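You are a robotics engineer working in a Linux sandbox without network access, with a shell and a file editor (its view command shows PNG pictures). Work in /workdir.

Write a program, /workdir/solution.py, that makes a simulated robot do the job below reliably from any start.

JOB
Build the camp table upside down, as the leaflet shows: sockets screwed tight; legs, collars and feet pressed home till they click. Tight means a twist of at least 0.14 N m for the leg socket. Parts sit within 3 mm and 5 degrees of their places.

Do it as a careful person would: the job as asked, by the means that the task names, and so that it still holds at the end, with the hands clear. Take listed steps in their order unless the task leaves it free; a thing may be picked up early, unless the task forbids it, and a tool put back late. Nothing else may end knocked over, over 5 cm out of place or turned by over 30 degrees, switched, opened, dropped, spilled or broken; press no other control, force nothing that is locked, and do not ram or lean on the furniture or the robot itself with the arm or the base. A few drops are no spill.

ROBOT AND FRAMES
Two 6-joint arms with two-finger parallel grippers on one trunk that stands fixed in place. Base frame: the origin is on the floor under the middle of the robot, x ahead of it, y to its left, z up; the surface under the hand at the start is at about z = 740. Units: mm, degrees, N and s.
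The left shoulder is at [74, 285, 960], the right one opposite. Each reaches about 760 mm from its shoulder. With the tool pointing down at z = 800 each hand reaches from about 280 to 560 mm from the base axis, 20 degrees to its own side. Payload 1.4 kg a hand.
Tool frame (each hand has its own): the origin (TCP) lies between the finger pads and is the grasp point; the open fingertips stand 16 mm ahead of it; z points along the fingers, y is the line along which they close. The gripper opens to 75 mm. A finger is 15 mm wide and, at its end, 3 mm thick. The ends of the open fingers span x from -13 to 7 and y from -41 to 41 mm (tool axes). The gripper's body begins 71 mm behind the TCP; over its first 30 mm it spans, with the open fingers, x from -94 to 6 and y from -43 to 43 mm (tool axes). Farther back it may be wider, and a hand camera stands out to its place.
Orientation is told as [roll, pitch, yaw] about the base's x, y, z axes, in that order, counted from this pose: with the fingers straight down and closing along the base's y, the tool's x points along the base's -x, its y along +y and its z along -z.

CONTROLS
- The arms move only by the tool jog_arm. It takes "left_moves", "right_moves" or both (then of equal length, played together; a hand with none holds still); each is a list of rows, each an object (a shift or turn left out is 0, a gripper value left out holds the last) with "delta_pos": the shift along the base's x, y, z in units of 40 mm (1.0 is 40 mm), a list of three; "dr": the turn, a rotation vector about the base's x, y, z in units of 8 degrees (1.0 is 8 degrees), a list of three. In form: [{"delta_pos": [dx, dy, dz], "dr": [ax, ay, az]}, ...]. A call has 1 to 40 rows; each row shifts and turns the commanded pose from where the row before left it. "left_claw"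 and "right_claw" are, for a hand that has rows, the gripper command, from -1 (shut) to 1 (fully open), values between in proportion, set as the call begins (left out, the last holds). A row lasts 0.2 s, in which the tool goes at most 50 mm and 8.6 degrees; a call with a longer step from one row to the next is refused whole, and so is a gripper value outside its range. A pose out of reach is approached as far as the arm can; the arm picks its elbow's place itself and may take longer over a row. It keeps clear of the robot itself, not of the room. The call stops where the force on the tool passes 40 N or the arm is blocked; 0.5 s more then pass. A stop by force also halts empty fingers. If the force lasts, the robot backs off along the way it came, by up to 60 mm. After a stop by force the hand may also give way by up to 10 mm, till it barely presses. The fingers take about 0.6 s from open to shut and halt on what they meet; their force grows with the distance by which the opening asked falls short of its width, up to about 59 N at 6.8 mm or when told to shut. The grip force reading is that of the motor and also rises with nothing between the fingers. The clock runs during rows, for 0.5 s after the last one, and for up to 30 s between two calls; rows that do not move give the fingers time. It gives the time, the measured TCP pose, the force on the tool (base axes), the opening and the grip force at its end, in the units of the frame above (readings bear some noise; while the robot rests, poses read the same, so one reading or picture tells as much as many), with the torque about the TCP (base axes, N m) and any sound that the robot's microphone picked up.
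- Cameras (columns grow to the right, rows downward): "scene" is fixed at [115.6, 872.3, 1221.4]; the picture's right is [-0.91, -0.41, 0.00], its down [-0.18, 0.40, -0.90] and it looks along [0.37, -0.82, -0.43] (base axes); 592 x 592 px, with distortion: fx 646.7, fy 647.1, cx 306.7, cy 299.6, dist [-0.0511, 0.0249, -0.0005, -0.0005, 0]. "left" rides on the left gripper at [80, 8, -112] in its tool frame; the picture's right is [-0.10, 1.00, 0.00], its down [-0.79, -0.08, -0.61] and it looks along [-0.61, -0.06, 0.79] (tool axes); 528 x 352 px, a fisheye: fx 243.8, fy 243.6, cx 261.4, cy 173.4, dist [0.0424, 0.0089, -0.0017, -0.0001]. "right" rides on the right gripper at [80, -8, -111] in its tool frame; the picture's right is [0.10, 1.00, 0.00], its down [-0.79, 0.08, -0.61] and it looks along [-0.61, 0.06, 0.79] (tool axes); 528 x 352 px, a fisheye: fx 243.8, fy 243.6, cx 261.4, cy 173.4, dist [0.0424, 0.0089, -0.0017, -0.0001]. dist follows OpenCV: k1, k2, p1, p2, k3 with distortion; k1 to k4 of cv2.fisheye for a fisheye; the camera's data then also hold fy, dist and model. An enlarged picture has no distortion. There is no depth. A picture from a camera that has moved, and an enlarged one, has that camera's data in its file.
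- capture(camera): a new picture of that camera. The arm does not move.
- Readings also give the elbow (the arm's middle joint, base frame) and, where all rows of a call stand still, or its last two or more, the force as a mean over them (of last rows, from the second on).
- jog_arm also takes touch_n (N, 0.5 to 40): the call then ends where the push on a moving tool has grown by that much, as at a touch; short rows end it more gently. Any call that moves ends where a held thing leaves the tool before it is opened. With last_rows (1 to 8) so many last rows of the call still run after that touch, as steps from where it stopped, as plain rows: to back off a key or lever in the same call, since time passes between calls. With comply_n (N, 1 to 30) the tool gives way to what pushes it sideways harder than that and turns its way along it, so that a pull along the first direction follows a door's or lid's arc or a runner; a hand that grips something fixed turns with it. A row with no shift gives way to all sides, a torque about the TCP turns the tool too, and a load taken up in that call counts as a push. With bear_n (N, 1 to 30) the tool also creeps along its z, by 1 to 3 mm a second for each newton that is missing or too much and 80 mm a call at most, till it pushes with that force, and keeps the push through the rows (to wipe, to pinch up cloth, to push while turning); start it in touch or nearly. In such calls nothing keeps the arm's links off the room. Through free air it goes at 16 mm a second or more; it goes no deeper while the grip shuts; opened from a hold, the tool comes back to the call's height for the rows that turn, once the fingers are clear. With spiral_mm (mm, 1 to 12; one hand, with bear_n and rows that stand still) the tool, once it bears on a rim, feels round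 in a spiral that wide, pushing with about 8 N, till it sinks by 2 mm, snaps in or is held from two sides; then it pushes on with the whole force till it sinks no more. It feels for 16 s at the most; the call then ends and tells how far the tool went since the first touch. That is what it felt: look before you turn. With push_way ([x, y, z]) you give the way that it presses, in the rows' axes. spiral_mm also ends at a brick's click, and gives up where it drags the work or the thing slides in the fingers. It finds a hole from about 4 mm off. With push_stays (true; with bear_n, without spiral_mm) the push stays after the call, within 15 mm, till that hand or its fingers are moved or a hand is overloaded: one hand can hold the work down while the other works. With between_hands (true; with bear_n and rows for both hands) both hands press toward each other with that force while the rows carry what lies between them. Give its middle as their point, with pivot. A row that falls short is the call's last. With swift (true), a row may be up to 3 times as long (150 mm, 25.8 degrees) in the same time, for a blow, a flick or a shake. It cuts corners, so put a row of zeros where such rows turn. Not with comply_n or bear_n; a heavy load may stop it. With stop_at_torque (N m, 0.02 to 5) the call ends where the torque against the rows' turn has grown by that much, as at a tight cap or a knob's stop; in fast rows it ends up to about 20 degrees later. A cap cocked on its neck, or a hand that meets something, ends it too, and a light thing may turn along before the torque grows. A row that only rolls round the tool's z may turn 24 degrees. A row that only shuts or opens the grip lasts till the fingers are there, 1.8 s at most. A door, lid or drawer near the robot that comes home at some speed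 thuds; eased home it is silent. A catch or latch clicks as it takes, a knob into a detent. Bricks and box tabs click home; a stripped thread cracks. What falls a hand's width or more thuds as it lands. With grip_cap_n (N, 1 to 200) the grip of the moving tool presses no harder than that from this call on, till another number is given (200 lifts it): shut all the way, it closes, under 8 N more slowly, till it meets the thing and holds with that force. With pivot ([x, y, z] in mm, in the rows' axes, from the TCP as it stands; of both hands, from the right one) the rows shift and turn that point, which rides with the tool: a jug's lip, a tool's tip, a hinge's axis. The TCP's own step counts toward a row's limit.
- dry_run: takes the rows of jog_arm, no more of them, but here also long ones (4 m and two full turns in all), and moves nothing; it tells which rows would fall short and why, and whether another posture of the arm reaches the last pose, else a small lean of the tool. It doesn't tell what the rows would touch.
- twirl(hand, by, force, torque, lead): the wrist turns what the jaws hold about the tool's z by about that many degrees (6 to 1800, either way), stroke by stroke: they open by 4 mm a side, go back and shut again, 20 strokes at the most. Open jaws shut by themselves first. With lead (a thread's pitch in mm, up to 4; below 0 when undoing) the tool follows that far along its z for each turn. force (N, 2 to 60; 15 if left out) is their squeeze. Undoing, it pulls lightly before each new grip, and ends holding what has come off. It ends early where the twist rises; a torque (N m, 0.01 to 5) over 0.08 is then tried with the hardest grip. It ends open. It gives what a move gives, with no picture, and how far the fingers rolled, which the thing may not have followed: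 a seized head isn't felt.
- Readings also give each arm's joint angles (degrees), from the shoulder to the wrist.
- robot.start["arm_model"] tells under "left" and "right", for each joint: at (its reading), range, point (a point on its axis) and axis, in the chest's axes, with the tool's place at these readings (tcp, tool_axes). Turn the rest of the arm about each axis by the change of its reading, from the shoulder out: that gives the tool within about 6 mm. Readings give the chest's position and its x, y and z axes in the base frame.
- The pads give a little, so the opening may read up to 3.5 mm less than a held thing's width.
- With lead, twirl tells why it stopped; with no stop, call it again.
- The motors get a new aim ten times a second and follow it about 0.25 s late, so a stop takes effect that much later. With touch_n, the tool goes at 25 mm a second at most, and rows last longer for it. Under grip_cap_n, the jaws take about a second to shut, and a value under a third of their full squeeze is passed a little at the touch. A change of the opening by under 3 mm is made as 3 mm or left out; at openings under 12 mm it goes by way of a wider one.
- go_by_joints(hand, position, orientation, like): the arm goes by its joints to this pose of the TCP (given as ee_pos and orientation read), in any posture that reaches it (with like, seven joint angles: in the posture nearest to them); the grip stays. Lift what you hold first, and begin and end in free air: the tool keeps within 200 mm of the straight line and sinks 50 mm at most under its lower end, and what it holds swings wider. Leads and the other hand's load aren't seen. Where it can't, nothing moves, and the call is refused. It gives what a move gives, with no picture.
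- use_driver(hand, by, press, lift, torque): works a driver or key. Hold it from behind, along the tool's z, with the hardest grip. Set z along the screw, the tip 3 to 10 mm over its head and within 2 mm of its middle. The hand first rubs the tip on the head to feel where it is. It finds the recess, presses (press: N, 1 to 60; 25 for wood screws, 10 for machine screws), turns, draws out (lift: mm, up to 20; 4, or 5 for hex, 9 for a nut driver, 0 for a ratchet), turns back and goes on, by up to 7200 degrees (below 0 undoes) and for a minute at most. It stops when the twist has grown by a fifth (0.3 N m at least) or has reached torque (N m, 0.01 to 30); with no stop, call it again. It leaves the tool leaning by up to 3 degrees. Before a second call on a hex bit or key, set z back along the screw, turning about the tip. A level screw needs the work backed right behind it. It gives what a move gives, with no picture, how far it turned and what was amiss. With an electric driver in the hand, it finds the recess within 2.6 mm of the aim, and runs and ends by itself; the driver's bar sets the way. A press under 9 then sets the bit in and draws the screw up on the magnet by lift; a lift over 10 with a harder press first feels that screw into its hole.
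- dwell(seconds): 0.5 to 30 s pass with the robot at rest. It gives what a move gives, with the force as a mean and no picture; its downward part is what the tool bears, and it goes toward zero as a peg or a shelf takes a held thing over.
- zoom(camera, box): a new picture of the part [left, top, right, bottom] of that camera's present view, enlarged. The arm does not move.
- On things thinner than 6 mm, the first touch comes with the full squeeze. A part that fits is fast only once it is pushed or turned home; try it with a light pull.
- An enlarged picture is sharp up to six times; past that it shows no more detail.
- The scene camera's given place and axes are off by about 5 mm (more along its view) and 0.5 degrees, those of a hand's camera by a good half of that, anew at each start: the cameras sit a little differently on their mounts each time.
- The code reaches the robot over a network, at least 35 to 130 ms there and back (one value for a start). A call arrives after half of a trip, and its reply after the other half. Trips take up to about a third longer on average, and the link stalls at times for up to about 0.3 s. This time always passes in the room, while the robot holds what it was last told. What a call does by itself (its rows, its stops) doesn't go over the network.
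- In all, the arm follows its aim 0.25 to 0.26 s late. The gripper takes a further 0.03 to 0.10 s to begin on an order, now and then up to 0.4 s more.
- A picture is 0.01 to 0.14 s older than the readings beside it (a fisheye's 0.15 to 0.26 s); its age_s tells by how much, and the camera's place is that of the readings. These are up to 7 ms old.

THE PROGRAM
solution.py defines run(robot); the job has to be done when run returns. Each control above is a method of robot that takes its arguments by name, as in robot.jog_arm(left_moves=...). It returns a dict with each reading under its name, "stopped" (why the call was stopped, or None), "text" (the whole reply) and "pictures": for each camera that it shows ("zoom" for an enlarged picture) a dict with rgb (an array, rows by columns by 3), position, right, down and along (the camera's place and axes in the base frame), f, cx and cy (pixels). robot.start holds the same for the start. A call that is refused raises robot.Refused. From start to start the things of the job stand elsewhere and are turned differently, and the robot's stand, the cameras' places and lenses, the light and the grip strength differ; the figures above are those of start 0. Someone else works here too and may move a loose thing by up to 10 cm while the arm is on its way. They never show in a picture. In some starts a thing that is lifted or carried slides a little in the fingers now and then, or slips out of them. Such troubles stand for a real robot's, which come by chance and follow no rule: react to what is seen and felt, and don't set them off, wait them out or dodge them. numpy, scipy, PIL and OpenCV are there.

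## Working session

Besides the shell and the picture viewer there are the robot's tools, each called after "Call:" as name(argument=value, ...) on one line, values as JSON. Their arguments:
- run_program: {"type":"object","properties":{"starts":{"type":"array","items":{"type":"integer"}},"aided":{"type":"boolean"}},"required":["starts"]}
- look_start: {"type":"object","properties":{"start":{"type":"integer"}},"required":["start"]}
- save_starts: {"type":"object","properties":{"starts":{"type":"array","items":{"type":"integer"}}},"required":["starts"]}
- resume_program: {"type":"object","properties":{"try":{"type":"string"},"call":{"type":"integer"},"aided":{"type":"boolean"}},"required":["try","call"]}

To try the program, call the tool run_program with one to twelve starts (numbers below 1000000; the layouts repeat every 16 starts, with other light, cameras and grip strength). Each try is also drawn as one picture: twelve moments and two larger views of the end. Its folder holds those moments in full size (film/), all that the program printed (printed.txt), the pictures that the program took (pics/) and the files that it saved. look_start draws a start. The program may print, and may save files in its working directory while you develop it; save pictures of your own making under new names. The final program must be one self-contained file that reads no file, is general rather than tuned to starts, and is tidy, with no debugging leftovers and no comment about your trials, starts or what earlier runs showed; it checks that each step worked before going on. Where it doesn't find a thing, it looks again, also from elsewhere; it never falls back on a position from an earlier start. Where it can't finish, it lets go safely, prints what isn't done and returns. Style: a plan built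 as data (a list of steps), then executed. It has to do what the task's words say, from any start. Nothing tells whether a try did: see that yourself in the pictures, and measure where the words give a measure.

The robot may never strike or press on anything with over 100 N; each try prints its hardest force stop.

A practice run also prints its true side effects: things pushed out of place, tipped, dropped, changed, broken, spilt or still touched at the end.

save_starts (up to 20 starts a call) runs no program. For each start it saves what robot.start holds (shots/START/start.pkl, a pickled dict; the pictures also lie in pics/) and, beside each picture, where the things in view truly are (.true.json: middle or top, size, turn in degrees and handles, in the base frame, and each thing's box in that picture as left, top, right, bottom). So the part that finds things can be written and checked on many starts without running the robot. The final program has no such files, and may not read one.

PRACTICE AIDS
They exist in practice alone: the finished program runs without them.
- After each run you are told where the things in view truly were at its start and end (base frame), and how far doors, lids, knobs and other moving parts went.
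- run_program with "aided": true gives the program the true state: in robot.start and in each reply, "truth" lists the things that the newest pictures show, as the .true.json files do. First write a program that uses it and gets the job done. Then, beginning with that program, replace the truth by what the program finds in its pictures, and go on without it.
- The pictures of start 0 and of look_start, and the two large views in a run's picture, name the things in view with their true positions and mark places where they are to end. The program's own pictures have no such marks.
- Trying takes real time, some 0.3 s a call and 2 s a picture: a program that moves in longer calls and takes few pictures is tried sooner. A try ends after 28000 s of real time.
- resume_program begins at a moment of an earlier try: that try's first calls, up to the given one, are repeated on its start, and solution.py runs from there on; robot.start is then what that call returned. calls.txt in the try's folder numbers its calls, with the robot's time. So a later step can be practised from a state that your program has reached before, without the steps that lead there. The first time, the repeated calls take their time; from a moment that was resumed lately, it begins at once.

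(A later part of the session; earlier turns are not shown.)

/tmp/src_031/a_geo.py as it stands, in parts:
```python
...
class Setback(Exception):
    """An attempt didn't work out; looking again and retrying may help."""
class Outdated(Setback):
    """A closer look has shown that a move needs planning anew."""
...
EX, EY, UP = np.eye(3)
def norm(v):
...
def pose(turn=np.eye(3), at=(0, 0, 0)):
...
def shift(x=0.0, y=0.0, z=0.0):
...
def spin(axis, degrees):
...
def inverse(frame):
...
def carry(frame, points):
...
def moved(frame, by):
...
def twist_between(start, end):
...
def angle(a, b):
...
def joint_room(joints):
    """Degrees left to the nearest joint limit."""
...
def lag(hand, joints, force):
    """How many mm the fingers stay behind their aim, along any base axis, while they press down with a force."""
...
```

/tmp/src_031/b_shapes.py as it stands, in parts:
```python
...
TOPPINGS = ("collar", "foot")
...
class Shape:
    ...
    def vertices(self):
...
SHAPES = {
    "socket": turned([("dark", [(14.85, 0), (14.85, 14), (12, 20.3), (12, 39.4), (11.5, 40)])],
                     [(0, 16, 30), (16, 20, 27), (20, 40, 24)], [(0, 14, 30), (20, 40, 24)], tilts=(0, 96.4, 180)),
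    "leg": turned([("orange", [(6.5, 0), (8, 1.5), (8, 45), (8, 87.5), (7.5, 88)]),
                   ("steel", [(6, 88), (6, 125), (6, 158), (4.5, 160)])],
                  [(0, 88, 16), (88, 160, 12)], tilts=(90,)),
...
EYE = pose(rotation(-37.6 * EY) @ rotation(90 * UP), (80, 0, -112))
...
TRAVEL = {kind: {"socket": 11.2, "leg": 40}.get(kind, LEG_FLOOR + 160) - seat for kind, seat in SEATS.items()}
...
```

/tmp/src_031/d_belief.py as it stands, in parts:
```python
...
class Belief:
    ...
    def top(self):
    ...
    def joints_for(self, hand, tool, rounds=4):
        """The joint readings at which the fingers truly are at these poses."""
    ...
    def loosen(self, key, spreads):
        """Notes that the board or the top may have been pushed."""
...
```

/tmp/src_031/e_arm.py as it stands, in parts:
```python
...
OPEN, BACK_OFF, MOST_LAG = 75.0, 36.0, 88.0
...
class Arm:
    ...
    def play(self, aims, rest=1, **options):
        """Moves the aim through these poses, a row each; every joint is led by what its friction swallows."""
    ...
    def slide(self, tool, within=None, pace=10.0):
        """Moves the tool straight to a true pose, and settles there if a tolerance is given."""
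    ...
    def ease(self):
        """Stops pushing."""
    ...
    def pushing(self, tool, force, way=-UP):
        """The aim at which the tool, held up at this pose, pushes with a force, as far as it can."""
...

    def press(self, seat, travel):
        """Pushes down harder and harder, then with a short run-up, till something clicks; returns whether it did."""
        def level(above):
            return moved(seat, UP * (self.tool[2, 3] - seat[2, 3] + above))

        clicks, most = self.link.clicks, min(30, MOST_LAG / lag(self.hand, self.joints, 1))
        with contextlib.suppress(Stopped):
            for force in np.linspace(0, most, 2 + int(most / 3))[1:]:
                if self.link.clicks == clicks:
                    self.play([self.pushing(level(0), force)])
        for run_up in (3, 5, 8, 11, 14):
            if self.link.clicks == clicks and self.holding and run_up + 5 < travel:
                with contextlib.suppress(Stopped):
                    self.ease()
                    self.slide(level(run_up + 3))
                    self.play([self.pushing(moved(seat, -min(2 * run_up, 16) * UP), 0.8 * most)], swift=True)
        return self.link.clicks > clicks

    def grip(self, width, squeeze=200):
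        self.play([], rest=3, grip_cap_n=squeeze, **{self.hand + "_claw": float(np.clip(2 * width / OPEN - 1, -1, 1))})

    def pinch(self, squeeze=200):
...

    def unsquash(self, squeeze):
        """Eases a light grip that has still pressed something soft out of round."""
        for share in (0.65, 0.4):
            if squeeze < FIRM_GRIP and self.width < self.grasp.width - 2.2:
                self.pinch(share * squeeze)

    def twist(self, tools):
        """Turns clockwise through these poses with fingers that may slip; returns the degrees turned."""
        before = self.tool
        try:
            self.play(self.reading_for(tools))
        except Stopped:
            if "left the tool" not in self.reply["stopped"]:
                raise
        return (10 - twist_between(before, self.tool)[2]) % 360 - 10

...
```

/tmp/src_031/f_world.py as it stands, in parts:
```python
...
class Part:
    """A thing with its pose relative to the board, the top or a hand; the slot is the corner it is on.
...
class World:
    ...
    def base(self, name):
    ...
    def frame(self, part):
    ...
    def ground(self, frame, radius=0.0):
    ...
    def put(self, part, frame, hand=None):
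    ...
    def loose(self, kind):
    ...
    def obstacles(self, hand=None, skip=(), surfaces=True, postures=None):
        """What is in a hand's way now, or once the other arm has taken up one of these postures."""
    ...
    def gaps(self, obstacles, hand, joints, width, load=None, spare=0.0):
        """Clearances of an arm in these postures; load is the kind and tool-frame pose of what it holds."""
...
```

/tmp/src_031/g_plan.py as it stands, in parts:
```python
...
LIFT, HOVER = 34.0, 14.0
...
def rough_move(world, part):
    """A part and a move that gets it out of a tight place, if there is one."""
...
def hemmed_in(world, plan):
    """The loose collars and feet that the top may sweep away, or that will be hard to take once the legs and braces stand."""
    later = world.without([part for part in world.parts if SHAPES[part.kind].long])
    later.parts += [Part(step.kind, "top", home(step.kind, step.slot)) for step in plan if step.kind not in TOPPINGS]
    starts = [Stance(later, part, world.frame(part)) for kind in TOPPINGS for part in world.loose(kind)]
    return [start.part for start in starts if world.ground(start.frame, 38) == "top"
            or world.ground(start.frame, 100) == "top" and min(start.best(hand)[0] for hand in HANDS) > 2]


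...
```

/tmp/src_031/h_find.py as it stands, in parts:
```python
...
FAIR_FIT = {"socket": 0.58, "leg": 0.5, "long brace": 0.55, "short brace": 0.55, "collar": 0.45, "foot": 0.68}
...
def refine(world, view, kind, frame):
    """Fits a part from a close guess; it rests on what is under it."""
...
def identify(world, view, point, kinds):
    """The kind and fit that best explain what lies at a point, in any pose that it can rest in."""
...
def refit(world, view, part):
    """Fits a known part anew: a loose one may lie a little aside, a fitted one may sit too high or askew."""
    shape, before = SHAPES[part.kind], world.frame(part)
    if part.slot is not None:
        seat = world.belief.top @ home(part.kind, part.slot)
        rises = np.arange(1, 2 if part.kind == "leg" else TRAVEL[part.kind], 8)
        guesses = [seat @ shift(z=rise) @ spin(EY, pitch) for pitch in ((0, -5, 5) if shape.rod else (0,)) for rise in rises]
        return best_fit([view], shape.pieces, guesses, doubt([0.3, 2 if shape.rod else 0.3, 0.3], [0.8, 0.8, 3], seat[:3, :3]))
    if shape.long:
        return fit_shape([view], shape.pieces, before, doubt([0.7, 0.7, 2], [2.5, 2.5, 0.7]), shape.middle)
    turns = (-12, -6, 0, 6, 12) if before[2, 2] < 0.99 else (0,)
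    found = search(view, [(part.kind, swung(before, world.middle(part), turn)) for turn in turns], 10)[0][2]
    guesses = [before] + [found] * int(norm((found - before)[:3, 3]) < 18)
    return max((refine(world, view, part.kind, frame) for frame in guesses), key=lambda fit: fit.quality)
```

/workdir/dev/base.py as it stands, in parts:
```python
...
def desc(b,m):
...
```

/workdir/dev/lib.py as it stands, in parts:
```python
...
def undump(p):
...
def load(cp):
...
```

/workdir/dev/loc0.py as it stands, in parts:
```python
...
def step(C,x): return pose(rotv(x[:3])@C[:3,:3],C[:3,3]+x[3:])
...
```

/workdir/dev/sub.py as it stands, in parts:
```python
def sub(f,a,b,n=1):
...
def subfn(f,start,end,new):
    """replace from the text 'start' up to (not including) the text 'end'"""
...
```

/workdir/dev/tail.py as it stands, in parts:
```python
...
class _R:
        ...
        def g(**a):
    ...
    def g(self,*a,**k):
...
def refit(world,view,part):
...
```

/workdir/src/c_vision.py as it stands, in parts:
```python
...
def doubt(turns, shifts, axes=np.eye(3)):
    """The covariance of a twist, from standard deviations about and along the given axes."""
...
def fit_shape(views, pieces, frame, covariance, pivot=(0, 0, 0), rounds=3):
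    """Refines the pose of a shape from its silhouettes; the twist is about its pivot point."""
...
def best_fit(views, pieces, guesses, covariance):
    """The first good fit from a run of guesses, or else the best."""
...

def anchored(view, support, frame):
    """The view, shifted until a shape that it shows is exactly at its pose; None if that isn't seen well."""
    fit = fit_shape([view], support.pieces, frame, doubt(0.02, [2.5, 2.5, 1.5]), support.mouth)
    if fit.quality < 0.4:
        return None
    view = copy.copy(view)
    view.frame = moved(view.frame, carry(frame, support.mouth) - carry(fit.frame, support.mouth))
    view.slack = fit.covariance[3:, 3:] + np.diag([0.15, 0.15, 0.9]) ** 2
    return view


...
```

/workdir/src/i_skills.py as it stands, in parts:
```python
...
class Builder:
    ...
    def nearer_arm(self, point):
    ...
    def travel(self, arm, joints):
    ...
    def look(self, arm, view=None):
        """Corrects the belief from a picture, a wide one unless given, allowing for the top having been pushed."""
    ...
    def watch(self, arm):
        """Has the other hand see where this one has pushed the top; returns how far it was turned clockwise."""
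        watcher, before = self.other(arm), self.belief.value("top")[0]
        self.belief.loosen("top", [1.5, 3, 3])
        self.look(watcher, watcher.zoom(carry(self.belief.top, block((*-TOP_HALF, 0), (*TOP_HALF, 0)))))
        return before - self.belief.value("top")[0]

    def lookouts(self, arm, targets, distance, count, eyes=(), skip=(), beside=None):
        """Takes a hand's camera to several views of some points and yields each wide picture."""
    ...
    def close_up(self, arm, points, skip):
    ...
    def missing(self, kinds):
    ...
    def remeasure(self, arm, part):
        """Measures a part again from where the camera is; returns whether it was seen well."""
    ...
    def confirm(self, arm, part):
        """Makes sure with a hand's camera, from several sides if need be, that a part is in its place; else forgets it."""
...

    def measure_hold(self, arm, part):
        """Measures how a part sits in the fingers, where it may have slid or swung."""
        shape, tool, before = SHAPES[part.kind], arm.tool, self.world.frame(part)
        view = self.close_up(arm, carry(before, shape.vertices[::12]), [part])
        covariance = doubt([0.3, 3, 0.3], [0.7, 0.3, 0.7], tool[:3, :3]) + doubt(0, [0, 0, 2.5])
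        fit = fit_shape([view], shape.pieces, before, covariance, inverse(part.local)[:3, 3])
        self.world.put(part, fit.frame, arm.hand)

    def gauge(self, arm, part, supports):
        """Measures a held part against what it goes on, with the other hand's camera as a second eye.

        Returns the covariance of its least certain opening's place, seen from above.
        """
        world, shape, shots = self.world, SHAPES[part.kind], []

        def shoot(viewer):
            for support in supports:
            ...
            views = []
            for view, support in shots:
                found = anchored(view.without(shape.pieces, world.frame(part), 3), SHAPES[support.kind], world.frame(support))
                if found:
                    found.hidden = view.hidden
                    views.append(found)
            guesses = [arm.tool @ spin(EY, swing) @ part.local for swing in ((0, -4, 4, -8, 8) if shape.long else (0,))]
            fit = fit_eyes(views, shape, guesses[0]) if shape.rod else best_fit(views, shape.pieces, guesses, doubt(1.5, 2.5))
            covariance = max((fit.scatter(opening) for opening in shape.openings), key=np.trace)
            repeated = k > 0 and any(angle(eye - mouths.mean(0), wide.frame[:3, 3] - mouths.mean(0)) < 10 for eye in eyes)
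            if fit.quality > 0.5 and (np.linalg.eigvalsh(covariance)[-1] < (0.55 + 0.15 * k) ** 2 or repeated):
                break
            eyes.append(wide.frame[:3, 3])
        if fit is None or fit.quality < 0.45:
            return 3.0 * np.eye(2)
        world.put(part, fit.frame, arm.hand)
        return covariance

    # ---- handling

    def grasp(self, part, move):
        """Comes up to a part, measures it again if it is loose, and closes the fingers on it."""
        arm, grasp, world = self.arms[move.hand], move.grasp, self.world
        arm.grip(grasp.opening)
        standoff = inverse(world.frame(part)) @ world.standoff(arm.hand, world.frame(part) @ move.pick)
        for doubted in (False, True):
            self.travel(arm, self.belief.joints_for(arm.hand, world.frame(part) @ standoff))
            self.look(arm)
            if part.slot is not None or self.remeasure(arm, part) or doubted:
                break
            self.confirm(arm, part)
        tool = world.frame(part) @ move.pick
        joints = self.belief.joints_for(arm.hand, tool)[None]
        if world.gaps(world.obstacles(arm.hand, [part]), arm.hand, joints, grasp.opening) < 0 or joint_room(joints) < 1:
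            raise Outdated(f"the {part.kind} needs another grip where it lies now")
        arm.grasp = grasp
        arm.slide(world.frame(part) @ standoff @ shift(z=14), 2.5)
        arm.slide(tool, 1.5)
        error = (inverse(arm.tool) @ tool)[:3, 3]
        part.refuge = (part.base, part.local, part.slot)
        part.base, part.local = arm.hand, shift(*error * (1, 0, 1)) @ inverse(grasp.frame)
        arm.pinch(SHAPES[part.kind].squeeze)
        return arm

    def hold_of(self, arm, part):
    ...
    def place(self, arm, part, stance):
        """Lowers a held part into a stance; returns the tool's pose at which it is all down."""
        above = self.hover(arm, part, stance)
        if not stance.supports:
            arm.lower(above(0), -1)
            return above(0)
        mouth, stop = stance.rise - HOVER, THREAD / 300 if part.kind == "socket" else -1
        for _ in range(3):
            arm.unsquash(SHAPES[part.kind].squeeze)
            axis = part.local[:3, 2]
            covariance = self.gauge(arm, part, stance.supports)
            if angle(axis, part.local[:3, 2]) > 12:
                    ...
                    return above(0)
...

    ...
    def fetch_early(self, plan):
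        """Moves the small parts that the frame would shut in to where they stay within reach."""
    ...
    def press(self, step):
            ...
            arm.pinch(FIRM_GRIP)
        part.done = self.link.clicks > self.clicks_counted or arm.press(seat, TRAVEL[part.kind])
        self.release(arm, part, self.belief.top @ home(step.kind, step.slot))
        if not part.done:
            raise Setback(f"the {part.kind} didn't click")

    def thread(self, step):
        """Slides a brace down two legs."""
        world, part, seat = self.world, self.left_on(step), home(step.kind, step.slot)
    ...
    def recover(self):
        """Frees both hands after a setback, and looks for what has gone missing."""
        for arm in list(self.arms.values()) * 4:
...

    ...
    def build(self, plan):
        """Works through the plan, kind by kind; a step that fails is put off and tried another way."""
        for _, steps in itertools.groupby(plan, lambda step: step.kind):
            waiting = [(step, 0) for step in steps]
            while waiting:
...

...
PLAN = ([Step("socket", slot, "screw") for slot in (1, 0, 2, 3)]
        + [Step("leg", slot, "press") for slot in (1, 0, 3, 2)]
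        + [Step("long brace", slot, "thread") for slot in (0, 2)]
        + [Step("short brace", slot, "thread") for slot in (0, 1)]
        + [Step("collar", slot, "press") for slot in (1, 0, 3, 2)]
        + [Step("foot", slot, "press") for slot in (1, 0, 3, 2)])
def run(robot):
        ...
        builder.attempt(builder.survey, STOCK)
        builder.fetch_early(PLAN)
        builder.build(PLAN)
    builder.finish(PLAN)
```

```bash
cd /workdir && cat > /tmp/e1.py <<'E'
exec(open('/workdir/dev/sub.py').read())
# press limits, no unsquash
subfn('e_arm.py','    def press(self, seat, travel):','    def grip(self','''    def strayed(self, seat):
        """Whether the tool has got too far below or beside a pose for what it holds to be still on its seat."""
        off = (self.tool - seat)[:3, 3]
        return off[2] < -15 or norm(off[:2]) > 11

    def press(self, seat, travel):
        """Pushes down harder and harder, then with a short run-up, till something clicks; returns whether it did."""
        def level(above):
            return moved(seat, UP * (self.tool[2, 3] - seat[2, 3] + above))

        def worth_pressing():
            return self.link.clicks == clicks and self.holding and not self.strayed(seat)

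        clicks, most = self.link.clicks, min(30, MOST_LAG / lag(self.hand, self.joints, 1))
        with contextlib.suppress(Stopped):
            for force in np.linspace(0, most, 2 + int(most / 3))[1:]:
                if worth_pressing():
                    self.play([self.pushing(level(0), force)])
        for run_up in (3, 5, 8, 11, 14):
            if worth_pressing() and run_up + 5 < travel:
                with contextlib.suppress(Stopped):
                    self.ease()
                    self.slide(level(run_up + 3))
                    self.play([self.pushing(moved(seat, -min(2 * run_up, 16) * UP), 0.8 * most)], swift=True)
        return self.link.clicks > clicks

''')
subfn('e_arm.py','    def unsquash(','    def twist(','')
sub('i_skills.py','''            arm.unsquash(SHAPES[part.kind].squeeze)
''','')
sub('i_skills.py','''arm.press(seat, TRAVEL[part.kind])
''','''arm.press(seat, TRAVEL[part.kind])
        if not part.done and arm.holding and arm.strayed(seat):
            arm.ease()
            arm.slide(moved(arm.tool, (TRAVEL[part.kind] + LIFT) * UP))
            part.slot = None
            raise Setback(f"the {part.kind} slid off its seat")
''')
# hold error after the pinch
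sub('i_skills.py','''        error = (inverse(arm.tool) @ tool)[:3, 3]
        part.refuge = (part.base, part.local, part.slot)
        part.base, part.local = arm.hand, shift(*error * (1, 0, 1)) @ inverse(grasp.frame)
        arm.pinch(SHAPES[part.kind].squeeze)
''','''        part.refuge = (part.base, part.local, part.slot)
        part.base, part.local = arm.hand, inverse(grasp.frame)
        arm.pinch(SHAPES[part.kind].squeeze)
        part.local = shift(*(inverse(arm.tool) @ tool)[:3, 3] * (1, 0, 1)) @ part.local
''')
# wide search in the fingers
sub('c_vision.py','''def anchored(view''','''def fit_slipped(views, shape, tool, local):
    """Fits a small part that may have slid or swung far between the fingers."""
    guesses = [tool @ spin(EY, swing) @ local for swing in (0, -20, 20)]
    return best_fit(views, shape.pieces, guesses, doubt([1.5, 8, 1.5], [5, 1.2, 5], tool[:3, :3]))


def anchored(view''')
subfn('i_skills.py','    def measure_hold(','    def gauge(','''    def measure_hold(self, arm, part):
        """Measures how a part sits in the fingers, where it may have slid or swung; returns whether it was seen well."""
        shape, tool, before = SHAPES[part.kind], arm.tool, self.world.frame(part)
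        view = self.close_up(arm, carry(before, shape.vertices[::12]), [part])
        covariance = doubt([0.3, 3, 0.3], [0.7, 0.3, 0.7], tool[:3, :3]) + doubt(0, [0, 0, 2.5])
        fit = fit_shape([view], shape.pieces, before, covariance, inverse(part.local)[:3, 3])
        if fit.quality < 0.45 and not shape.long and (slipped := fit_slipped([view], shape, tool, part.local)).quality > 0.55:
            fit = slipped
        self.world.put(part, fit.frame, arm.hand)
        return fit.quality > 0.45

''')
sub('i_skills.py','''            covariance = max((fit.scatter''','''            if fit.quality < 0.45 and not shape.long:
                fit = fit_slipped(views, shape, arm.tool, part.local)
            covariance = max((fit.scatter''')
sub('i_skills.py','''        if fit is None or fit.quality < 0.45:
            return 3.0 * np.eye(2)
        world.put(part, fit.frame, arm.hand)
        return covariance
''','''        if fit is not None and fit.quality > 0.45:
            world.put(part, fit.frame, arm.hand)
            return covariance
        if not self.measure_hold(arm, part):
            raise Setback(f"the {part.kind} can't be made out in the fingers")
        return 3.0 * np.eye(2)
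''')
# look at the top after a setback
sub('i_skills.py','''        self.belief.loosen("top", [1.5, 3, 3])
        if self.last_seen is not None:''','''        self.belief.loosen("top", [1.5, 3, 3])
        middle = self.belief.top[:3, 3]
        list(self.lookouts(self.nearer_arm(middle), [middle], 260, 1))
        if self.last_seen is not None:''')
sub('i_skills.py','''"""Frees both hands after a setback, and looks for what has gone missing."""''','''"""Frees both hands after a setback, sees where the top is, and looks for what has gone missing."""''')
# other resting poses
sub('h_find.py','''    return max((refine(world, view, part.kind, frame) for frame in guesses), key=lambda fit: fit.quality)
''','''    fit = max((refine(world, view, part.kind, frame) for frame in guesses), key=lambda fit: fit.quality)
    if fit.quality < FAIR_FIT[part.kind] + 0.13:
        _, fallen = identify(world, view, world.middle(part), [part.kind])
        if fallen.quality > max(fit.quality + 0.1, FAIR_FIT[part.kind]) and norm((fallen.frame - before)[:3] @ (*shape.middle, 1)) < 25:
            return fallen
    return fit
''')
sub('h_find.py','''a loose one may lie a little aside, a fitted''','''a loose one may lie a little aside or have fallen over, a fitted''')
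# fetch early at each stage
sub('g_plan.py','''    return [start.part for start in starts if world.ground(start.frame, 38) == "top"
''','''    sweep = 38 if world.loose("socket") else 0
    return [start.part for start in starts if world.ground(start.frame, sweep) == "top"
''')
sub('i_skills.py','''        for _, steps in itertools.groupby(plan, lambda step: step.kind):
''','''        for kind, steps in itertools.groupby(plan, lambda step: step.kind):
            if kind not in TOPPINGS:
                self.fetch_early(plan)
''')
sub('i_skills.py','''        builder.fetch_early(PLAN)
''','')
E
python /tmp/e1.py && sed -n '/^def anchored/,/^def rim_maps/p' src/c_vision.py && cat dev/w2.py
```

```text
def anchored(view, support, frame):
    """The view, shifted until a shape that it shows is exactly at its pose; None if that isn't seen well."""
    fit = fit_shape([view], support.pieces, frame, doubt(0.02, [2.5, 2.5, 1.5]), support.mouth)
    if fit.quality < 0.4:
        return None
    view = copy.copy(view)
    view.frame = moved(view.frame, carry(frame, support.mouth) - carry(fit.frame, support.mouth))
    view.slack = fit.covariance[3:, 3:] + np.diag([0.15, 0.15, 0.9]) ** 2
    return view


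def rim_maps(view, material, shrink):
exec(open('/workdir/dev/base.py').read())
for cp in sys.argv[1:]:
    b=load(cp+'/cp00.pkl');W=b.world;print('==',cp,{k:sum(p.kind==k for p in W.parts) for k in STOCK},flush=True)
    for h in HANDS: setq(b,h,PARKED[h])
    def shift_aside(part,m):
        print('    aside',part.kind,W.middle(part).round(),desc(b,m),flush=True);W.put(part,m.target.frame);part.slot=m.target.supports[0].slot if m.target.supports else None
    def carry_out(part,m):
        print('    final',part.kind,W.middle(part).round(),desc(b,m),flush=True);return None,None
    b.shift_aside=shift_aside;b.carry_out=carry_out;b.survey=lambda k:None;b.confirm=lambda *a:None
    b.fetch_early(PLAN)
    for step in PLAN:
        t=time.time();p=W.fitted(step.kind,step.slot);H=W.belief.top@home(step.kind,step.slot)
        if step.kind not in TOPPINGS and not os.environ.get('ALL'): p=p or W.loose(step.kind)[0]
        try: p=p or b.deliver(step)[0]
        except Setback as e:
            print('  FAIL',step.kind,step.slot,e);p=(W.loose(step.kind) or [None])[0]
            if p is None: p=Part(step.kind);W.parts.append(p)
        W.put(p,H);p.slot=step.slot;p.done=True
        if time.time()-t>15: print('  slow',round(time.time()-t))
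```

```bash
cd /workdir && cat dev/base.py; grep -E "CHECKPOINT|perform" runs/031_start67/out.txt | sed 's/  */ /g' | paste - - | head -24; cat > /tmp/h1.py <<'E'
exec(open('/workdir/dev/base.py').read())
for run in sys.argv[1:]:
    L=open(f'runs/{run}/out.txt').read().split('\n');seen=set()
    for i,l in enumerate(L):
        if 'CHECKPOINT' in l:
            kind=L[i+1].split('perform ')[1].split('/')[0]
            if kind in seen or kind in TOPPINGS: continue
            seen.add(kind);cp=l.split()[3]
            b=load(f'{run}/{cp}.pkl');W=b.world;t=time.time()
            hs=hemmed_in(W,PLAN)
            print(run,cp,kind,[(p.kind,W.middle(p).round()) for p in hs],f'{time.time()-t:.1f}s',flush=True)
            for p in hs:
                m=rough_move(W,p);print('    ',m and desc(b,m[1]))
E
OMP_NUM_THREADS=1 python /tmp/h1.py 031_start67 031_start56 031_start57 031_start58 031_start59 031_start62 031_start63 031_start64 031_start66 | grep -v "\[\] "
```

```text
exec(open('/workdir/dev/lib.py').read())
import sys,json,glob,time
KIT={0:(435,50),1:(435,100),2:(535,0),3:(485,0),4:(535,100),5:(435,200),6:(485,50),7:(535,-50),8:(485,50),9:(385,100),10:(485,50),11:(435,0),12:(535,-50),13:(385,0),14:(385,50),15:(435,50)}
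NAMES={'leg socket':'socket','lock collar':'collar','rubber foot':'foot','table leg':'leg','long brace':'long brace','short brace':'short brace'}
def truth_frame(t):
    k=NAMES[t['name']]
    return k,pose(at=t['centre'])@spin(UP,t['yaw']-90*(k not in('long brace','short brace')))@spin(EY,t['tilt'])@shift(*-SHAPES[k].middle)
def fake(s):
    d=pickle.load(open(f'/workdir/shots/{s}/start.pkl','rb'));b=Builder(_Fake(d));b.belief.begin(np.array([0,*KIT[s%16],751.]));W=b.world;seen={}
    for h in HANDS: setq(b,h,PARKED[h])
    for f in glob.glob(f'/workdir/shots/{s}/pics/*.true.json'):
        for t in json.load(open(f))['things']:
            if NAMES[t['name']] in('socket','collar','foot'): seen[tuple(t['centre'])]=truth_frame(t)
    for k,F in seen.values(): p=Part(k,'board',None);W.put(p,F);W.parts.append(p)
    return b
def desc(b,m):
    g=m.grasp.frame;F=m.target.frame;_,tool=Stance(b.world,m.target.part,F,supports=m.target.supports,force=m.target.force,choices=[m.grasp]).best(m.hand)
    f=f" Fmax {MOST_LAG/lag(m.hand,backward(m.hand,tool),1):.0f}" if m.target.force else ''
    return f"{m.hand[0]} pt{angle(m.pick[:3,2],-UP):.0f} ga{angle(g[:3,2],-UP):.0f} w{m.grasp.width:.0f} > {F[:3,3].round(0).astype(int).tolist()} t{angle(F[:3,2],UP):.0f}{f};"
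def restore(s,state):
    d=pickle.load(open(f'/workdir/shots/{s%16}/start.pkl','rb'));b=Builder(_Fake(d));bel,parts,reply=state
    vars(b.belief).update(bel);b.world.parts=[Part(**p) for p in parts];b.link.reply={**d,**reply};return b
def truths(s):
    out=[]
    for f in glob.glob(f'/workdir/shots/{s%16}/pics/*.true.json'):
        for t in json.load(open(f))['things']:
            if NAMES[t['name']] in('socket','collar','foot'): out.append((NAMES[t['name']],tuple(np.array(t['centre'])-[*KIT[s%16],751]),t['tilt']))
    return sorted(set(out))
[68 114] CHECKPOINT cp00 pics 49 cpu 112	[68 114] perform socket/1
[75 154] FAILED _perform2 socket/1 something is in the right hand's way	[78 157] CHECKPOINT cp01 pics 51 cpu 116
[78 157] perform socket/0	[263 446] CHECKPOINT cp02 pics 88 cpu 135
[263 446] perform socket/2	[379 651] CHECKPOINT cp03 pics 117 cpu 149
[379 651] perform socket/3	[502 871] CHECKPOINT cp04 pics 143 cpu 162
[502 871] perform socket/1	[664 1142] CHECKPOINT cp05 pics 175 cpu 177
[664 1142] perform leg/1	[705 1195] CHECKPOINT cp06 pics 182 cpu 183
[705 1195] perform leg/0	[746 1247] CHECKPOINT cp07 pics 189 cpu 189
[746 1247] perform leg/3	[782 1297] CHECKPOINT cp08 pics 196 cpu 196
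[782 1297] perform leg/2	[824 1352] CHECKPOINT cp09 pics 203 cpu 201
[824 1352] perform long brace/0	[873 1412] CHECKPOINT cp10 pics 215 cpu 213
[873 1412] perform long brace/2	[934 1497] CHECKPOINT cp11 pics 230 cpu 227
[934 1497] perform short brace/0	[976 1551] CHECKPOINT cp12 pics 242 cpu 236
[976 1551] perform short brace/1	[1021 1605] CHECKPOINT cp13 pics 254 cpu 245
[1021 1605] perform collar/1	[1069 1686] CHECKPOINT cp14 pics 263 cpu 262
[1069 1686] perform collar/0	[1110 1744] CHECKPOINT cp15 pics 270 cpu 268
[1110 1744] perform collar/3	[1154 1802] CHECKPOINT cp16 pics 277 cpu 274
[1154 1802] perform collar/2	[1159 1838] FAILED _perform2 collar/2 no collar can be reached
[1159 1838] CHECKPOINT cp17 pics 280 cpu 304	[1159 1838] perform collar/2
[1161 1838] FAILED _perform2 collar/2 no collar can be reached	[1161 1838] CHECKPOINT cp18 pics 282 cpu 329
[1161 1838] perform collar/2	[1163 1838] FAILED _perform2 collar/2 no collar can be reached
[1163 1838] CHECKPOINT cp19 pics 284 cpu 333	[1163 1838] perform collar/2
[1169 1880] FAILED _perform2 collar/2 no collar can be reached	
031_start67 cp05 leg [('collar', array([ 303., -125.,  747.]))] 1.2s
     l pt0 ga0 w22 > [446, 305, 752] t0;
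031_start67 cp09 long brace [('collar', array([ 303., -125.,  747.]))] 1.1s
     l pt0 ga0 w22 > [445, 305, 752] t0;
031_start67 cp11 short brace [('collar', array([ 303., -125.,  747.]))] 1.1s
     l pt0 ga0 w22 > [445, 331, 752] t0;
```

```bash
cd /workdir && W=200 dev/o 031_start59 815 925 all | grep -v -e " obs " -e "fit leg" -e " sd " -e "\. grip" | head -100
```

```text
[815 1499] = <function Builder.hover.<locals>.above at 0x7f97faaac9a0>
[815 1499] gauge left <long brace left None> [<leg top 0> <leg top 1>]
[823 1508] = [[0.1 0. ]
[824 1512] seek [507.7 2.9 949.1] [[ 479. -122.6 935.3]
[825 1513] . seek [508.9 4.3 947.5] lag [-0.1 0.1 -0.3 -1.2 -1.5 -1.9] F [ 3.2 -3. 1. ] Mz 0.06 w 7.4
[826 1514] . seek [507.6 4.5 943.4] lag [ 0. 0.1 -0.2 -1.1 -1.1 -0.2] F [ 0.7 -0.5 0.6] Mz 0.02 w 7.4
[827 1515] . seek [507.6 4.3 942. ] lag [ 0. 0.2 -0.3 -2.2 -0.5 -1.2] F [ 1.5 -0.9 0. ] Mz -0.03 w 7.4
[828 1516] . seek [508.2 4.7 939.6] lag [-0.3 -0.3 -0.2 -0.6 -1.8 1.5] F [ 1.1 -1.6 -0.5] Mz 0.06 w 7.4
[828 1516] = True
[828 1516] lower [507.7 2.9 874.1] -1
[839 1532] = 0.38
[839 1532] = [507.7 2.9 874.1]
[839 1532] release left <long brace left 0> [513.3 2.8 860.3]
[840 1533] . ease [508.8 4.8 875.8] lag [-0.1 0. -0.2 -0.7 -1.3 -1.3] F [ 0.3 -0.1 0. ] Mz 0.02 w 7.4
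[842 1536] confirm right <long brace top 0>
[843 1536] remeasure right <long brace top 0>
[844 1536] refit long brace [514.1 2.6 867.9] tilt 2.9 q0.56 v0.3 moved [-2.8 0.8 0. 0.7 0.1 2.6]
[844 1536] = True
[844 1536] SETBACK the long brace is stuck on the legs
[844 1536] FAILED _perform2 long brace/0 the long brace is stuck on the legs
[844 1536] recover
[844 1536] CHECKPOINT cp09 pics 212 cpu 255
[844 1536] perform long brace/2
[844 1536] thread long brace/2
[844 1536] deliver long brace/2
[844 1536] route long brace [426.8 395.9 763.3] [M(left ga0+ w7 [-0. 0. 14.] S[349.4 47.4 860.3]t0)] 0s
[844 1536] grasp <long brace board None> M(left ga0+ w7 [-0. 0. 14.] S[349.4 47.4 860.3]t0)
[848 1548] remeasure left <long brace board None>
[849 1548] refit long brace [427.5 397.7 763.2] tilt 0.3 q0.77 v0.6 moved [-0.1 -0.3 0.5 0.6 1.8 -0. ]
[849 1548] = True
[857 1559] place left <long brace left None> S[349.4 47.4 860.3]t0
[857 1559] hover left <long brace left None> S[349.4 47.4 860.3]t0
[859 1567] measure_hold left <long brace left None>
[860 1567] fit long brace [348.5 51.7 966. ] tilt 1.1 q0.77 n78 moved [ 1.3 -0.4 -0.3 0.1 -0.2 1.7]
[861 1569] = <function Builder.hover.<locals>.above at 0x7f97f892dee0>
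[861 1569] gauge left <long brace left None> [<leg top 2> <leg top 3>]
[869 1580] = [[0.1 0. ]
[870 1584] seek [349.6 46.6 945.9] [[316.4 -76.3 935.1]
[871 1585] . seek [349. 46.4 941.7] lag [-0.2 -0.5 0.1 0.6 0.2 0.8] F [ 0.7 -0.1 -0.5] Mz 0.01 w 7.7
[872 1586] . seek [348.5 46. 939. ] lag [-0. -0.3 0.1 0.7 0.7 2.5] F [1.5 0.3 0.6] Mz 0.03 w 7.7
[873 1587] . seek [349.2 46.5 938.2] lag [-0.3 -0.2 0.1 0.4 0.1 -0.2] F [ 0.6 -0.3 -0.4] Mz -0.03 w 7.7
[873 1587] = True
[873 1587] lower [349.6 46.6 870.9] -1
[884 1602] = 0.32
[884 1602] = [349.6 46.6 870.9]
[884 1602] release left <long brace left 2> [350.8 49.1 860.1]
[885 1603] . ease [348.9 47.4 872.4] lag [-0.2 0.1 0.1 0.5 0. -1.2] F [-0.5 0.1 -1.3] Mz 0.01 w 7.7
[887 1606] confirm right <long brace top 2>
[888 1606] remeasure right <long brace top 2>
[889 1606] refit long brace [351.5 48.6 872.8] tilt 0.2 q0.63 v0.8 moved [ 0.2 -0.1 0.1 -0.6 -0.2 7.8]
[889 1606] = True
[889 1606] SETBACK the long brace is stuck on the legs
[889 1606] FAILED _perform2 long brace/2 the long brace is stuck on the legs
[889 1606] recover
[889 1606] CHECKPOINT cp10 pics 224 cpu 271
[889 1606] perform long brace/0
[889 1606] thread long brace/0
[889 1606] confirm right <long brace top 0>
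[890 1606] remeasure right <long brace top 0>
[891 1606] refit long brace [516.2 3.5 865.9] tilt 0.5 q0.77 v0.5 moved [ 2.3 -0.6 -0.1 -0.7 0.5 -1.7]
[891 1606] = True
[891 1606] CHECKPOINT cp11 pics 226 cpu 272
[891 1606] perform long brace/2
[891 1606] thread long brace/2
[891 1606] confirm right <long brace top 2>
[892 1606] remeasure right <long brace top 2>
[893 1606] refit long brace [352.3 49. 870.6] tilt 1.7 q0.64 v0.8 moved [-1.9 0.5 0.1 0.4 0.8 -2.1]
[893 1606] = True
[893 1606] grasp <long brace top 2> M(right ga15- w7 [ 2.3 -0. 13.7] S[352.3 48.8 865.6]t2)
[901 1630] lower [350.7 51. 873.8] -1
[901 1630] SETBACK a pose is out of the right arm's reach
[901 1630] FAILED _perform2 long brace/2 a pose is out of the right arm's reach
[901 1630] recover
[901 1630] free_hand right
[902 1632] . ease [349.1 47.5 879.8] lag [ 0.1 -0.1 -0. 0.1 -0.1 -0.3] F [-1.2 0. -0.1] Mz 0.04 w 7.5
[902 1632] release right <long brace right 2> [349.5 49.1 865.9]
[903 1633] . ease [349.5 47.3 880.5] lag [ 0.1 -0.1 -0. -0.3 0.2 -0.7] F [0.2 0.6 0.5] Mz 0.05 w 7.5
[905 1636] CHECKPOINT cp12 pics 229 cpu 277
[905 1636] perform long brace/2
[905 1636] thread long brace/2
[905 1636] confirm right <long brace top 2>
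[906 1636] remeasure right <long brace top 2>
[907 1636] refit long brace [348.7 47.5 867.8] tilt 0.1 q0.70 v0.8 moved [ -1.6 -2.8 -179.9 0.1 -0.7 -3.2]
[907 1636] = True
[907 1636] CHECKPOINT cp13 pics 231 cpu 279
[907 1636] perform short brace/0
[907 1636] thread short brace/0
[907 1636] deliver short brace/0
[907 1636] route short brace [432. 221.8 762.9] [M(left ga33+ w7 [-6.4 2.9 15.7] S[ 396.3 -100.2 869.9]t0)] 0s
[907 1636] grasp <short brace board None> M(left ga33+ w7 [-6.4 2.9 15.7] S[ 396.3 -100.2 869.9]t0)
[911 1648] remeasure left <short brace board None>
[912 1648] refit short brace [430.6 220.7 763.9] tilt 0.4 q0.83 v0.9 moved [ 0.2 -0.3 -0.2 -1.3 -1.1 1. ]
[912 1648] = True
[918 1657] place left <short brace left None> S[ 396.3 -100.2 869.9]t0
[918 1657] hover left <short brace left None> S[ 396.3 -100.2 869.9]t0
[920 1662] measure_hold left <short brace left None>
[921 1662] fit short brace [388.9 -95.4 963.5] tilt 0.8 q0.77 n237 moved [ 0.4 -0.5 0.7 0.2 0.8 0.1]
[922 1664] = <function Builder.hover.<locals>.above at 0x7f97faaad760>
[922 1664] gauge left <short brace left None> [<leg top 0> <leg top 2>]
```

```bash
cd /workdir && W=200 dev/o 031_start66 1180 1215 all | grep -v -e " obs " -e "fit leg" -e " sd " | head -50
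```

```text
[1180 1904] . press [ 524.2 -131. 943.3] lag [ -1.7 6. 0.1 -17.6 -6.2 -27.3] F [0.4 0.5 6.6] Mz 0.01 w 21.4
[1181 1905] . press [ 523.3 -131. 942. ] lag [ -2.9 9. -0.1 -26.3 -9.7 -39.7] F [-1.6 -0.4 8.1] Mz -0.04 w 21.4
[1182 1906] . press [ 523.4 -130.8 941.8] lag [ -3.8 11.8 0.1 -36.4 -13.6 -53. ] F [ 0.5 -0.1 11.9] Mz -0.02 w 21.4
[1183 1907] . press [ 522.2 -131.6 939.4] lag [ -4.6 14.3 -0. -45.3 -16.6 -62.5] F [ 0.1 -0.4 13.3] Mz 0.03 w 21.4 heard: snap
[1183 1907] = True
[1183 1907] release right <foot right 0> [ 533.1 -128.4 920.9]
[1184 1908] . ease [ 524.2 -130.5 944. ] lag [-0.3 0.9 0.1 -2.1 -1.1 -4.7] F [ 0.1 0.6 -0.3] Mz 0.02 w 21.1
[1185 1909] . grip [ 523.1 -130.7 943.2] lag [-0.2 1. 0.1 -1. -0.9 -3.9] F [-0.8 0.2 0.2] Mz -0.02 w 37.2
[1186 1911] CHECKPOINT cp19 pics 270 cpu 243
[1186 1911] perform foot/3
[1186 1911] press foot/3
[1186 1911] deliver foot/3
[1186 1911] route foot [ 741.9 -291.8 751.4] [] 0s
[1186 1911] route foot [ 548.5 -388.9 762.3] [M(right ga40+ w23 [-6.1 0. 25.6] S[425.7 163.1 920.9]t0)] 1s
[1186 1911] grasp <foot board None> M(right ga40+ w23 [-6.1 0. 25.6] S[425.7 163.1 920.9]t0)
[1187 1914] . grip [ 505.8 -136.3 972.2] lag [ 0.3 -0.8 -0. 0.1 0.5 2.3] F [ 1.2 -0.3 -1. ] Mz 0.02 w 37.2
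[1190 1921] remeasure right <foot board None>
[1191 1921] refit foot [ 550.4 -389.7 762.4] tilt 1.0 q0.98 v1.0 moved [ 0.2 -0.3 -2.5 1.8 -0.9 0. ]
[1191 1921] = True
[1194 1926] . grip [ 547. -388.9 777.1] lag [-0.2 0.4 0.2 -3.1 0.2 -1.1] F [0.3 0.8 1.2] Mz -0.01 w 19.7
[1195 1928] place right <foot right None> S[425.7 163.1 920.9]t0
[1195 1928] hover right <foot right None> S[425.7 163.1 920.9]t0
[1197 1934] measure_hold right <foot right None>
[1198 1934] fit foot [420.4 160.2 971.6] tilt 5.6 q0.65 n57 moved [ 4. -3.6 0.1 -0.2 0.1 -3.4]
[1198 1934] SETBACK a pose is out of the right arm's reach
[1198 1934] FAILED _perform2 foot/3 a pose is out of the right arm's reach
[1198 1934] recover
[1198 1934] free_hand right
[1199 1936] . ease [420.6 160.1 974.7] lag [0. 0. 0. 0. 0. 0.3] F [ 0.6 0.7 -0.5] Mz 0.03 w 19.7
[1200 1937] put_away right <foot right None>
[1200 1937] place right <foot right None> S[ 453.3 -245.3 750.8]t0
[1200 1937] hover right <foot right None> S[ 453.3 -245.3 750.8]t0
[1202 1942] measure_hold right <foot right None>
[1203 1942] fit foot [ 446.6 -246.4 811.6] tilt 1.5 q0.71 n57 moved [ 0.3 -1.8 0. 0.1 0.1 -0.6]
[1204 1944] = <function Builder.hover.<locals>.above at 0x7f68942977e0>
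[1204 1944] lower [ 447.1 -247. 779.8] -1
[1205 1945] = -1.48
[1205 1945] = [ 447.1 -247. 779.8]
[1205 1945] release right <foot right None> [ 453.1 -245.6 750.8]
[1206 1946] . ease [ 447.1 -247.7 778.8] lag [ 0. -0.1 0.1 0.2 0.1 -0.4] F [ 0.3 -0.3 -0.5] Mz -0.05 w 19.7
[1207 1948] . grip [ 448.3 -247.6 779.5] lag [-0.2 -0.1 0. -1. 0. -1.2] F [-0.5 0. -0.4] Mz 0.01 w 36.7
[1208 1949] CHECKPOINT cp20 pics 276 cpu 248
[1208 1949] perform foot/2
[1208 1949] press foot/2
[1208 1949] deliver foot/2
[1208 1949] route foot [ 453.1 -245.6 762.2] [M(right ga10+ w23 [-1.6 0. 27.6] S[367.2 -90.6 920.8]t0)] 1s
[1208 1949] grasp <foot board None> M(right ga10+ w23 [-1.6 0. 27.6] S[367.2 -90.6 920.8]t0)
[1209 1951] . grip [ 428.4 -251.5 808.5] lag [ 0.1 -0.1 0.2 1. 0.5 1.4] F [ 0.3 -0.3 -0.7] Mz 0.01 w 36.7
[1211 1953] remeasure right <foot board None>
[1212 1953] refit foot [ 445.7 -247.8 762.3] tilt 0.9 q0.85 v1.0 moved [ 0.2 -0.9 -0.3 -7.4 -2.2 0.2]
```

```bash
cd /workdir && cat > /tmp/g1.py <<'E'
exec(open('/workdir/dev/lib.py').read())
import sys,re
kind=sys.argv[1];shape=SHAPES[kind]
for run in sorted(glob.glob('runs/03[01]_*')):
    fs=sorted(glob.glob(f'{run}/dump/*_gauge_{kind}.pkl'),key=lambda f:int(f.split('/')[-1].split('_')[1]))
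    ns=[int(f.split('/')[-1][:4]) for f in fs]
    for i,f in enumerate(fs):
        if i+1<len(fs) and ns[i+1]-ns[i]<5: continue
        views,_,frame,cov,pivot=undump(f)
        if not views: continue
        mh=[g for g in sorted(glob.glob(f'{run}/dump/*_measure_hold_{kind}.pkl')) if int(g.split('/')[-1][:4])<ns[i]][-1]
        v0,_,fr0,_,pv=undump(mh);tool=v0[0].frame@inverse(EYE)
        ax=tool[:3,:3];T=pose(ax,carry(frame,pv));local=inverse(T)@frame
        a=fit_shape(views,shape.pieces,frame,cov,rounds=4)
        fits=[fit_shape(views,shape.pieces,T@spin(EY,s)@local,doubt([1.5,8,1.5],[3,2,3],ax),rounds=4) for s in (0,-15,15,-30,30)]
        b=max(fits,key=lambda f:f.quality)
        tw=twist_between(a.frame,b.frame)
        if abs(tw[:3]@ax[:,1])>5 or b.quality-a.quality>0.05 or a.quality<0.55: print(run[5:],ns[i],len(views),f'q{a.quality:.2f} -> q{b.quality:.2f}',(tw[:3]@ax).round(0),tw[3:].round(1),flush=True)
        else: print('.',end='')
E
OMP_NUM_THREADS=1 python /tmp/g1.py foot
```

```text
...030_start45 1268 2 q0.53 -> q0.59 [-0. -5.  0.] [-0.2 -0.3  2.4]
...030_start47 1231 2 q0.52 -> q0.86 [-0.  3.  0.] [-1.5 -3.5  1. ]
.030_start49 1161 3 q0.82 -> q0.82 [-1. -5. -1.] [-0.6 -2.9  0.4]
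........................031_start56 1230 5 q0.32 -> q0.40 [ -1. -17.   0.] [3.8 2.2 0.7]
031_start56 1264 5 q0.35 -> q0.40 [-2. 18.  1.] [-4.8 -3.1  3.2]
....031_start57 1278 2 q0.70 -> q0.83 [ 0.  0. -0.] [ 0.1 -0.1  1.8]
...031_start58 1267 2 q0.50 -> q0.62 [-0.  1.  1.] [ 1.3 -0.9 -0.5]
.031_start59 1203 5 q0.21 -> q0.59 [ -0. -10.   0.] [7.1 6.6 6.7]
031_start59 1289 5 q0.21 -> q0.69 [ 2. 22. -1.] [-11.3  -5.4   1.7]
031_start59 1325 4 q0.26 -> q0.79 [ 2. 21. -1.] [-11.7  -5.9   7.4]
...................
```

```bash
cd /workdir && (OMP_NUM_THREADS=1 python /tmp/g1.py collar > /tmp/o1 &  OMP_NUM_THREADS=1 python /tmp/g1.py socket > /tmp/o2; wait; cat /tmp/o1; echo; cat /tmp/o2)
```

```text
......030_start47 1047 2 q0.70 -> q0.73 [ 0.  9. -0.] [-0.5 -1.  -0.6]
030_start47 1088 2 q0.78 -> q0.93 [-0.  1.  0.] [-0.1 -0.1  1.9]
...030_start49 1113 2 q0.83 -> q0.91 [ 0.  1. -0.] [-0.6 -0.7  0.5]
...............................031_start59 1151 2 q0.84 -> q0.90 [ 0. -0. -0.] [0.1 0.  0.1]
...031_start62 1070 3 q0.69 -> q0.87 [-0.  1.  0.] [-1.  -0.8  0.4]
...............
..............030_start49 132 2 q0.98 -> q1.00 [ 1. -8.  2.] [-5.6 -6.5  0.4]
................................................031_start62 246 3 q0.78 -> q0.89 [ 1. -1.  1.] [0.  0.1 0.1]
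...................
```

```bash
cd /workdir && cat > /tmp/e2.py <<'E'
exec(open('/workdir/dev/sub.py').read())
subfn('c_vision.py','def fit_slipped(','def anchored(','''def unless_slipped(fit, views, shape, tool, local):
    """A fit of a held part, or a clearly better one where a small part has slid or swung far between the fingers."""
    if shape.long or fit.quality > 0.58:
        return fit
    guesses = [tool @ spin(EY, swing) @ local for swing in (0, -20, 20)]
    slipped = best_fit(views, shape.pieces, guesses, doubt([1.5, 8, 1.5], [5, 1.5, 5], tool[:3, :3]))
    return slipped if slipped.quality > max(fit.quality + 0.1, 0.5) else fit


''')
sub('i_skills.py','''        if fit.quality < 0.45 and not shape.long and (slipped := fit_slipped([view], shape, tool, part.local)).quality > 0.55:
            fit = slipped
''','''        fit = unless_slipped(fit, [view], shape, tool, part.local)
''')
sub('i_skills.py','''            if fit.quality < 0.45 and not shape.long:
                fit = fit_slipped(views, shape, arm.tool, part.local)
''','''            fit = unless_slipped(fit, views, shape, arm.tool, part.local)
''')
E
python /tmp/e2.py && python build.py dev && python dev/lint.py; cat > /tmp/r1.py <<'E'
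exec(open('/workdir/dev/base.py').read())
for run,n,cp in (('031_start56',1185,'cp19'),('031_start57',1202,'cp18'),('031_start57',1207,'cp18')):
    f=glob.glob(f'runs/{run}/dump/{n}_*refit_foot.pkl')[0]
    view,k,F,bel,slot=undump(f);b=load(f'{run}/{cp}.pkl');vars(b.belief).update(bel);W=b.world
    p=Part(k);W.put(p,F);t=time.time();ft=refit(W,view,p)
    print(run,n,carry(ft.frame,SHAPES[k].middle),angle(ft.frame[:3,2],UP),ft.quality,time.time()-t)
E
OMP_NUM_THREADS=1 python /tmp/r1.py
```

```text
unused ['run']
no attr set()
unused methods ['screw', 'thread']
lines 2557 long [132, 131, 134, 139, 138, 136, 131, 133]
031_start56 1185 [ 394.15 -246.41  760.56] 85.55711713807815 0.914053039643371 0.6097424030303955
031_start57 1202 [ 389.42 -236.14  764.4 ] 1.1497324817594214 0.852984436374387 0.5290281772613525
031_start57 1207 [ 388.43 -235.89  764.24] 0.12404495137035498 0.7291677927905272 0.5296576023101807
```

```bash
cd /workdir && cat > /tmp/e3.py <<'E'
exec(open('/workdir/dev/sub.py').read())
subfn('i_skills.py','    def grasp(self, part, move):','        arm.grasp = grasp','''    def grasp(self, part, move):
        """Comes up to a part, measures it again if it is loose, and closes the fingers on it."""
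        def turned_over():
            return norm(twist_between(planned, world.frame(part))[:3]) > 20

        arm, grasp, world, planned = self.arms[move.hand], move.grasp, self.world, self.world.frame(part)
        arm.grip(grasp.opening)
        standoff = inverse(planned) @ world.standoff(arm.hand, planned @ move.pick)
        for doubted in (False, True):
            self.travel(arm, self.belief.joints_for(arm.hand, world.frame(part) @ standoff))
            self.look(arm)
            if part.slot is not None or self.remeasure(arm, part) or doubted:
                break
            self.confirm(arm, part)
            if turned_over():
                break
        tool = world.frame(part) @ move.pick
        joints = self.belief.joints_for(arm.hand, tool)[None]
        gap = world.gaps(world.obstacles(arm.hand, [part]), arm.hand, joints, grasp.opening)
        if turned_over() or gap < 0 or joint_room(joints) < 1:
            raise Outdated(f"the {part.kind} needs another grip where it lies now")
''')
sub('h_find.py','''        if fallen.quality > max(fit.quality + 0.1, FAIR_FIT[part.kind]) and norm((fallen.frame - before)[:3] @ (*shape.middle, 1)) < 25:
''','''        near = norm(carry(fallen.frame, shape.middle) - world.middle(part)) < 25
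        if near and fallen.quality > max(fit.quality + 0.1, FAIR_FIT[part.kind]):
''')
E
python /tmp/e3.py && python build.py && awk 'length>130{print FILENAME": "FNR": "$0}' src/*.py
```

```text
src/e_arm.py: 69:             for step in between(self.aim, aim, 1 + int(max(norm(twist_between(self.aim, aim).reshape(2, 3)) / (most - (0.8, 11))))):
src/e_arm.py: 72:                 twist = (twist_between(self.aim, step) + twist_between(forward(self.hand, there), forward(self.hand, there + lead))
src/f_world.py: 211:                 cylinders += [(*carry(tool, [(-44, 0, -200), (-30, 0, 20)]), 100), (*carry(tool, [(0, 0, -120), (115, 0, -120)]), 40)]
src/g_plan.py: 143:         ways = [moved(tools, share * self.rise * UP) for share in (0, 0.5, 1)] + [tools @ shift(z=-share * BACK_OFF) for share in (0.5, 1)]
src/h_find.py: 4: LOOKALIKES = {kind: list(kinds) for kinds in (("socket", "foot"), ("collar",), ("leg",), ("long brace", "short brace")) for kind in kinds}
src/i_skills.py: 156:                 unsure = [one for one in doubts if self.world.room(balls(one.middle, 0)) > 5 and self.missing(LOOKALIKES[one.kind])
src/i_skills.py: 564:         print("Not done: " + ", ".join(f"{step.kind} at corner {step.slot}" for step in undone) if undone else "The table is built.")
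```

```bash
cd /workdir && for d in runs/029_* runs/030_* runs/031_*; do a=$(stat -c %W $d/out.txt 2>/dev/null); b=$(stat -c %Y $d/out.txt 2>/dev/null); [ -n "$a" ] && echo "$d $(date -d @$a +%T) $(date -d @$b +%T) $(( (b-a)/60 )) min $(tail -1 $d/out.txt | cut -c1-40)"; done; df -h /workdir | tail -1; free -m
```

```text
runs/029_start0 18:15:25 18:26:06 10 min [237 369] END pics 107 cpu 160
runs/029_start11 18:15:24 18:24:08 8 min [209 320] END pics 82 cpu 108
runs/030_start44 19:12:44 20:12:52 60 min [274 919] END pics 235 cpu 805
runs/030_start45 19:12:42 20:47:28 94 min [1299 2237] END pics 322 cpu 441
runs/030_start46 19:13:55 20:45:26 91 min [924 1794] END pics 261 cpu 863
runs/030_start47 19:12:43 20:42:59 90 min [1298 2124] END pics 292 cpu 405
runs/030_start48 19:13:15 20:13:06 59 min [273 885] END pics 236 cpu 803
runs/030_start49 19:13:20 20:51:28 98 min [1386 2342] END pics 339 cpu 488
runs/030_start50 19:13:13 20:34:05 80 min [657 1628] END pics 297 cpu 801
runs/030_start51 19:13:57 20:58:09 104 min [1546 2654] END pics 380 cpu 550
runs/030_start52 19:13:50 20:38:15 84 min [716 1726] END pics 298 cpu 804
runs/030_start53 19:12:42 20:55:08 102 min [1337 2452] END pics 382 cpu 623
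runs/030_start54 19:13:17 20:45:36 92 min [1336 2298] END pics 308 cpu 393
runs/030_start55 19:13:58 20:58:30 104 min [1516 2553] END pics 347 cpu 690
runs/031_start56 21:56:37 23:13:19 76 min [1466 2347] END pics 367 cpu 357
runs/031_start57 21:57:45 23:12:54 75 min [1344 2283] END pics 337 cpu 332
runs/031_start58 21:58:06 23:08:54 70 min [1325 2091] END pics 304 cpu 272
runs/031_start59 21:54:45 23:16:08 81 min [1493 2470] END pics 368 cpu 389
runs/031_start60 21:56:34 22:06:36 10 min [69 184]   inspect right view [] []
runs/031_start61 21:54:43 22:01:15 6 min [65 109]     identify [ 373.6 -385.5  75
runs/031_start62 21:54:45 23:22:16 87 min [1286 2531] END pics 305 cpu 302
runs/031_start63 21:58:03 23:10:35 72 min [1342 2255] END pics 315 cpu 295
runs/031_start64 21:54:41 23:22:08 87 min [1306 2604] END pics 314 cpu 299
runs/031_start65 21:56:32 22:07:05 10 min [91 169]           fit stud [525.  231. 
runs/031_start66 21:56:20 23:07:13 70 min [1307 2080] END pics 294 cpu 261
runs/031_start67 21:58:02 23:03:00 64 min [1170 1917] END pics 288 cpu 375
/dev/vda        252G   12G   70G  15% /
               total        used        free      shared  buff/cache   available
Mem:            3984         348        3175          13         718        3636
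Swap:              0           0           0
```

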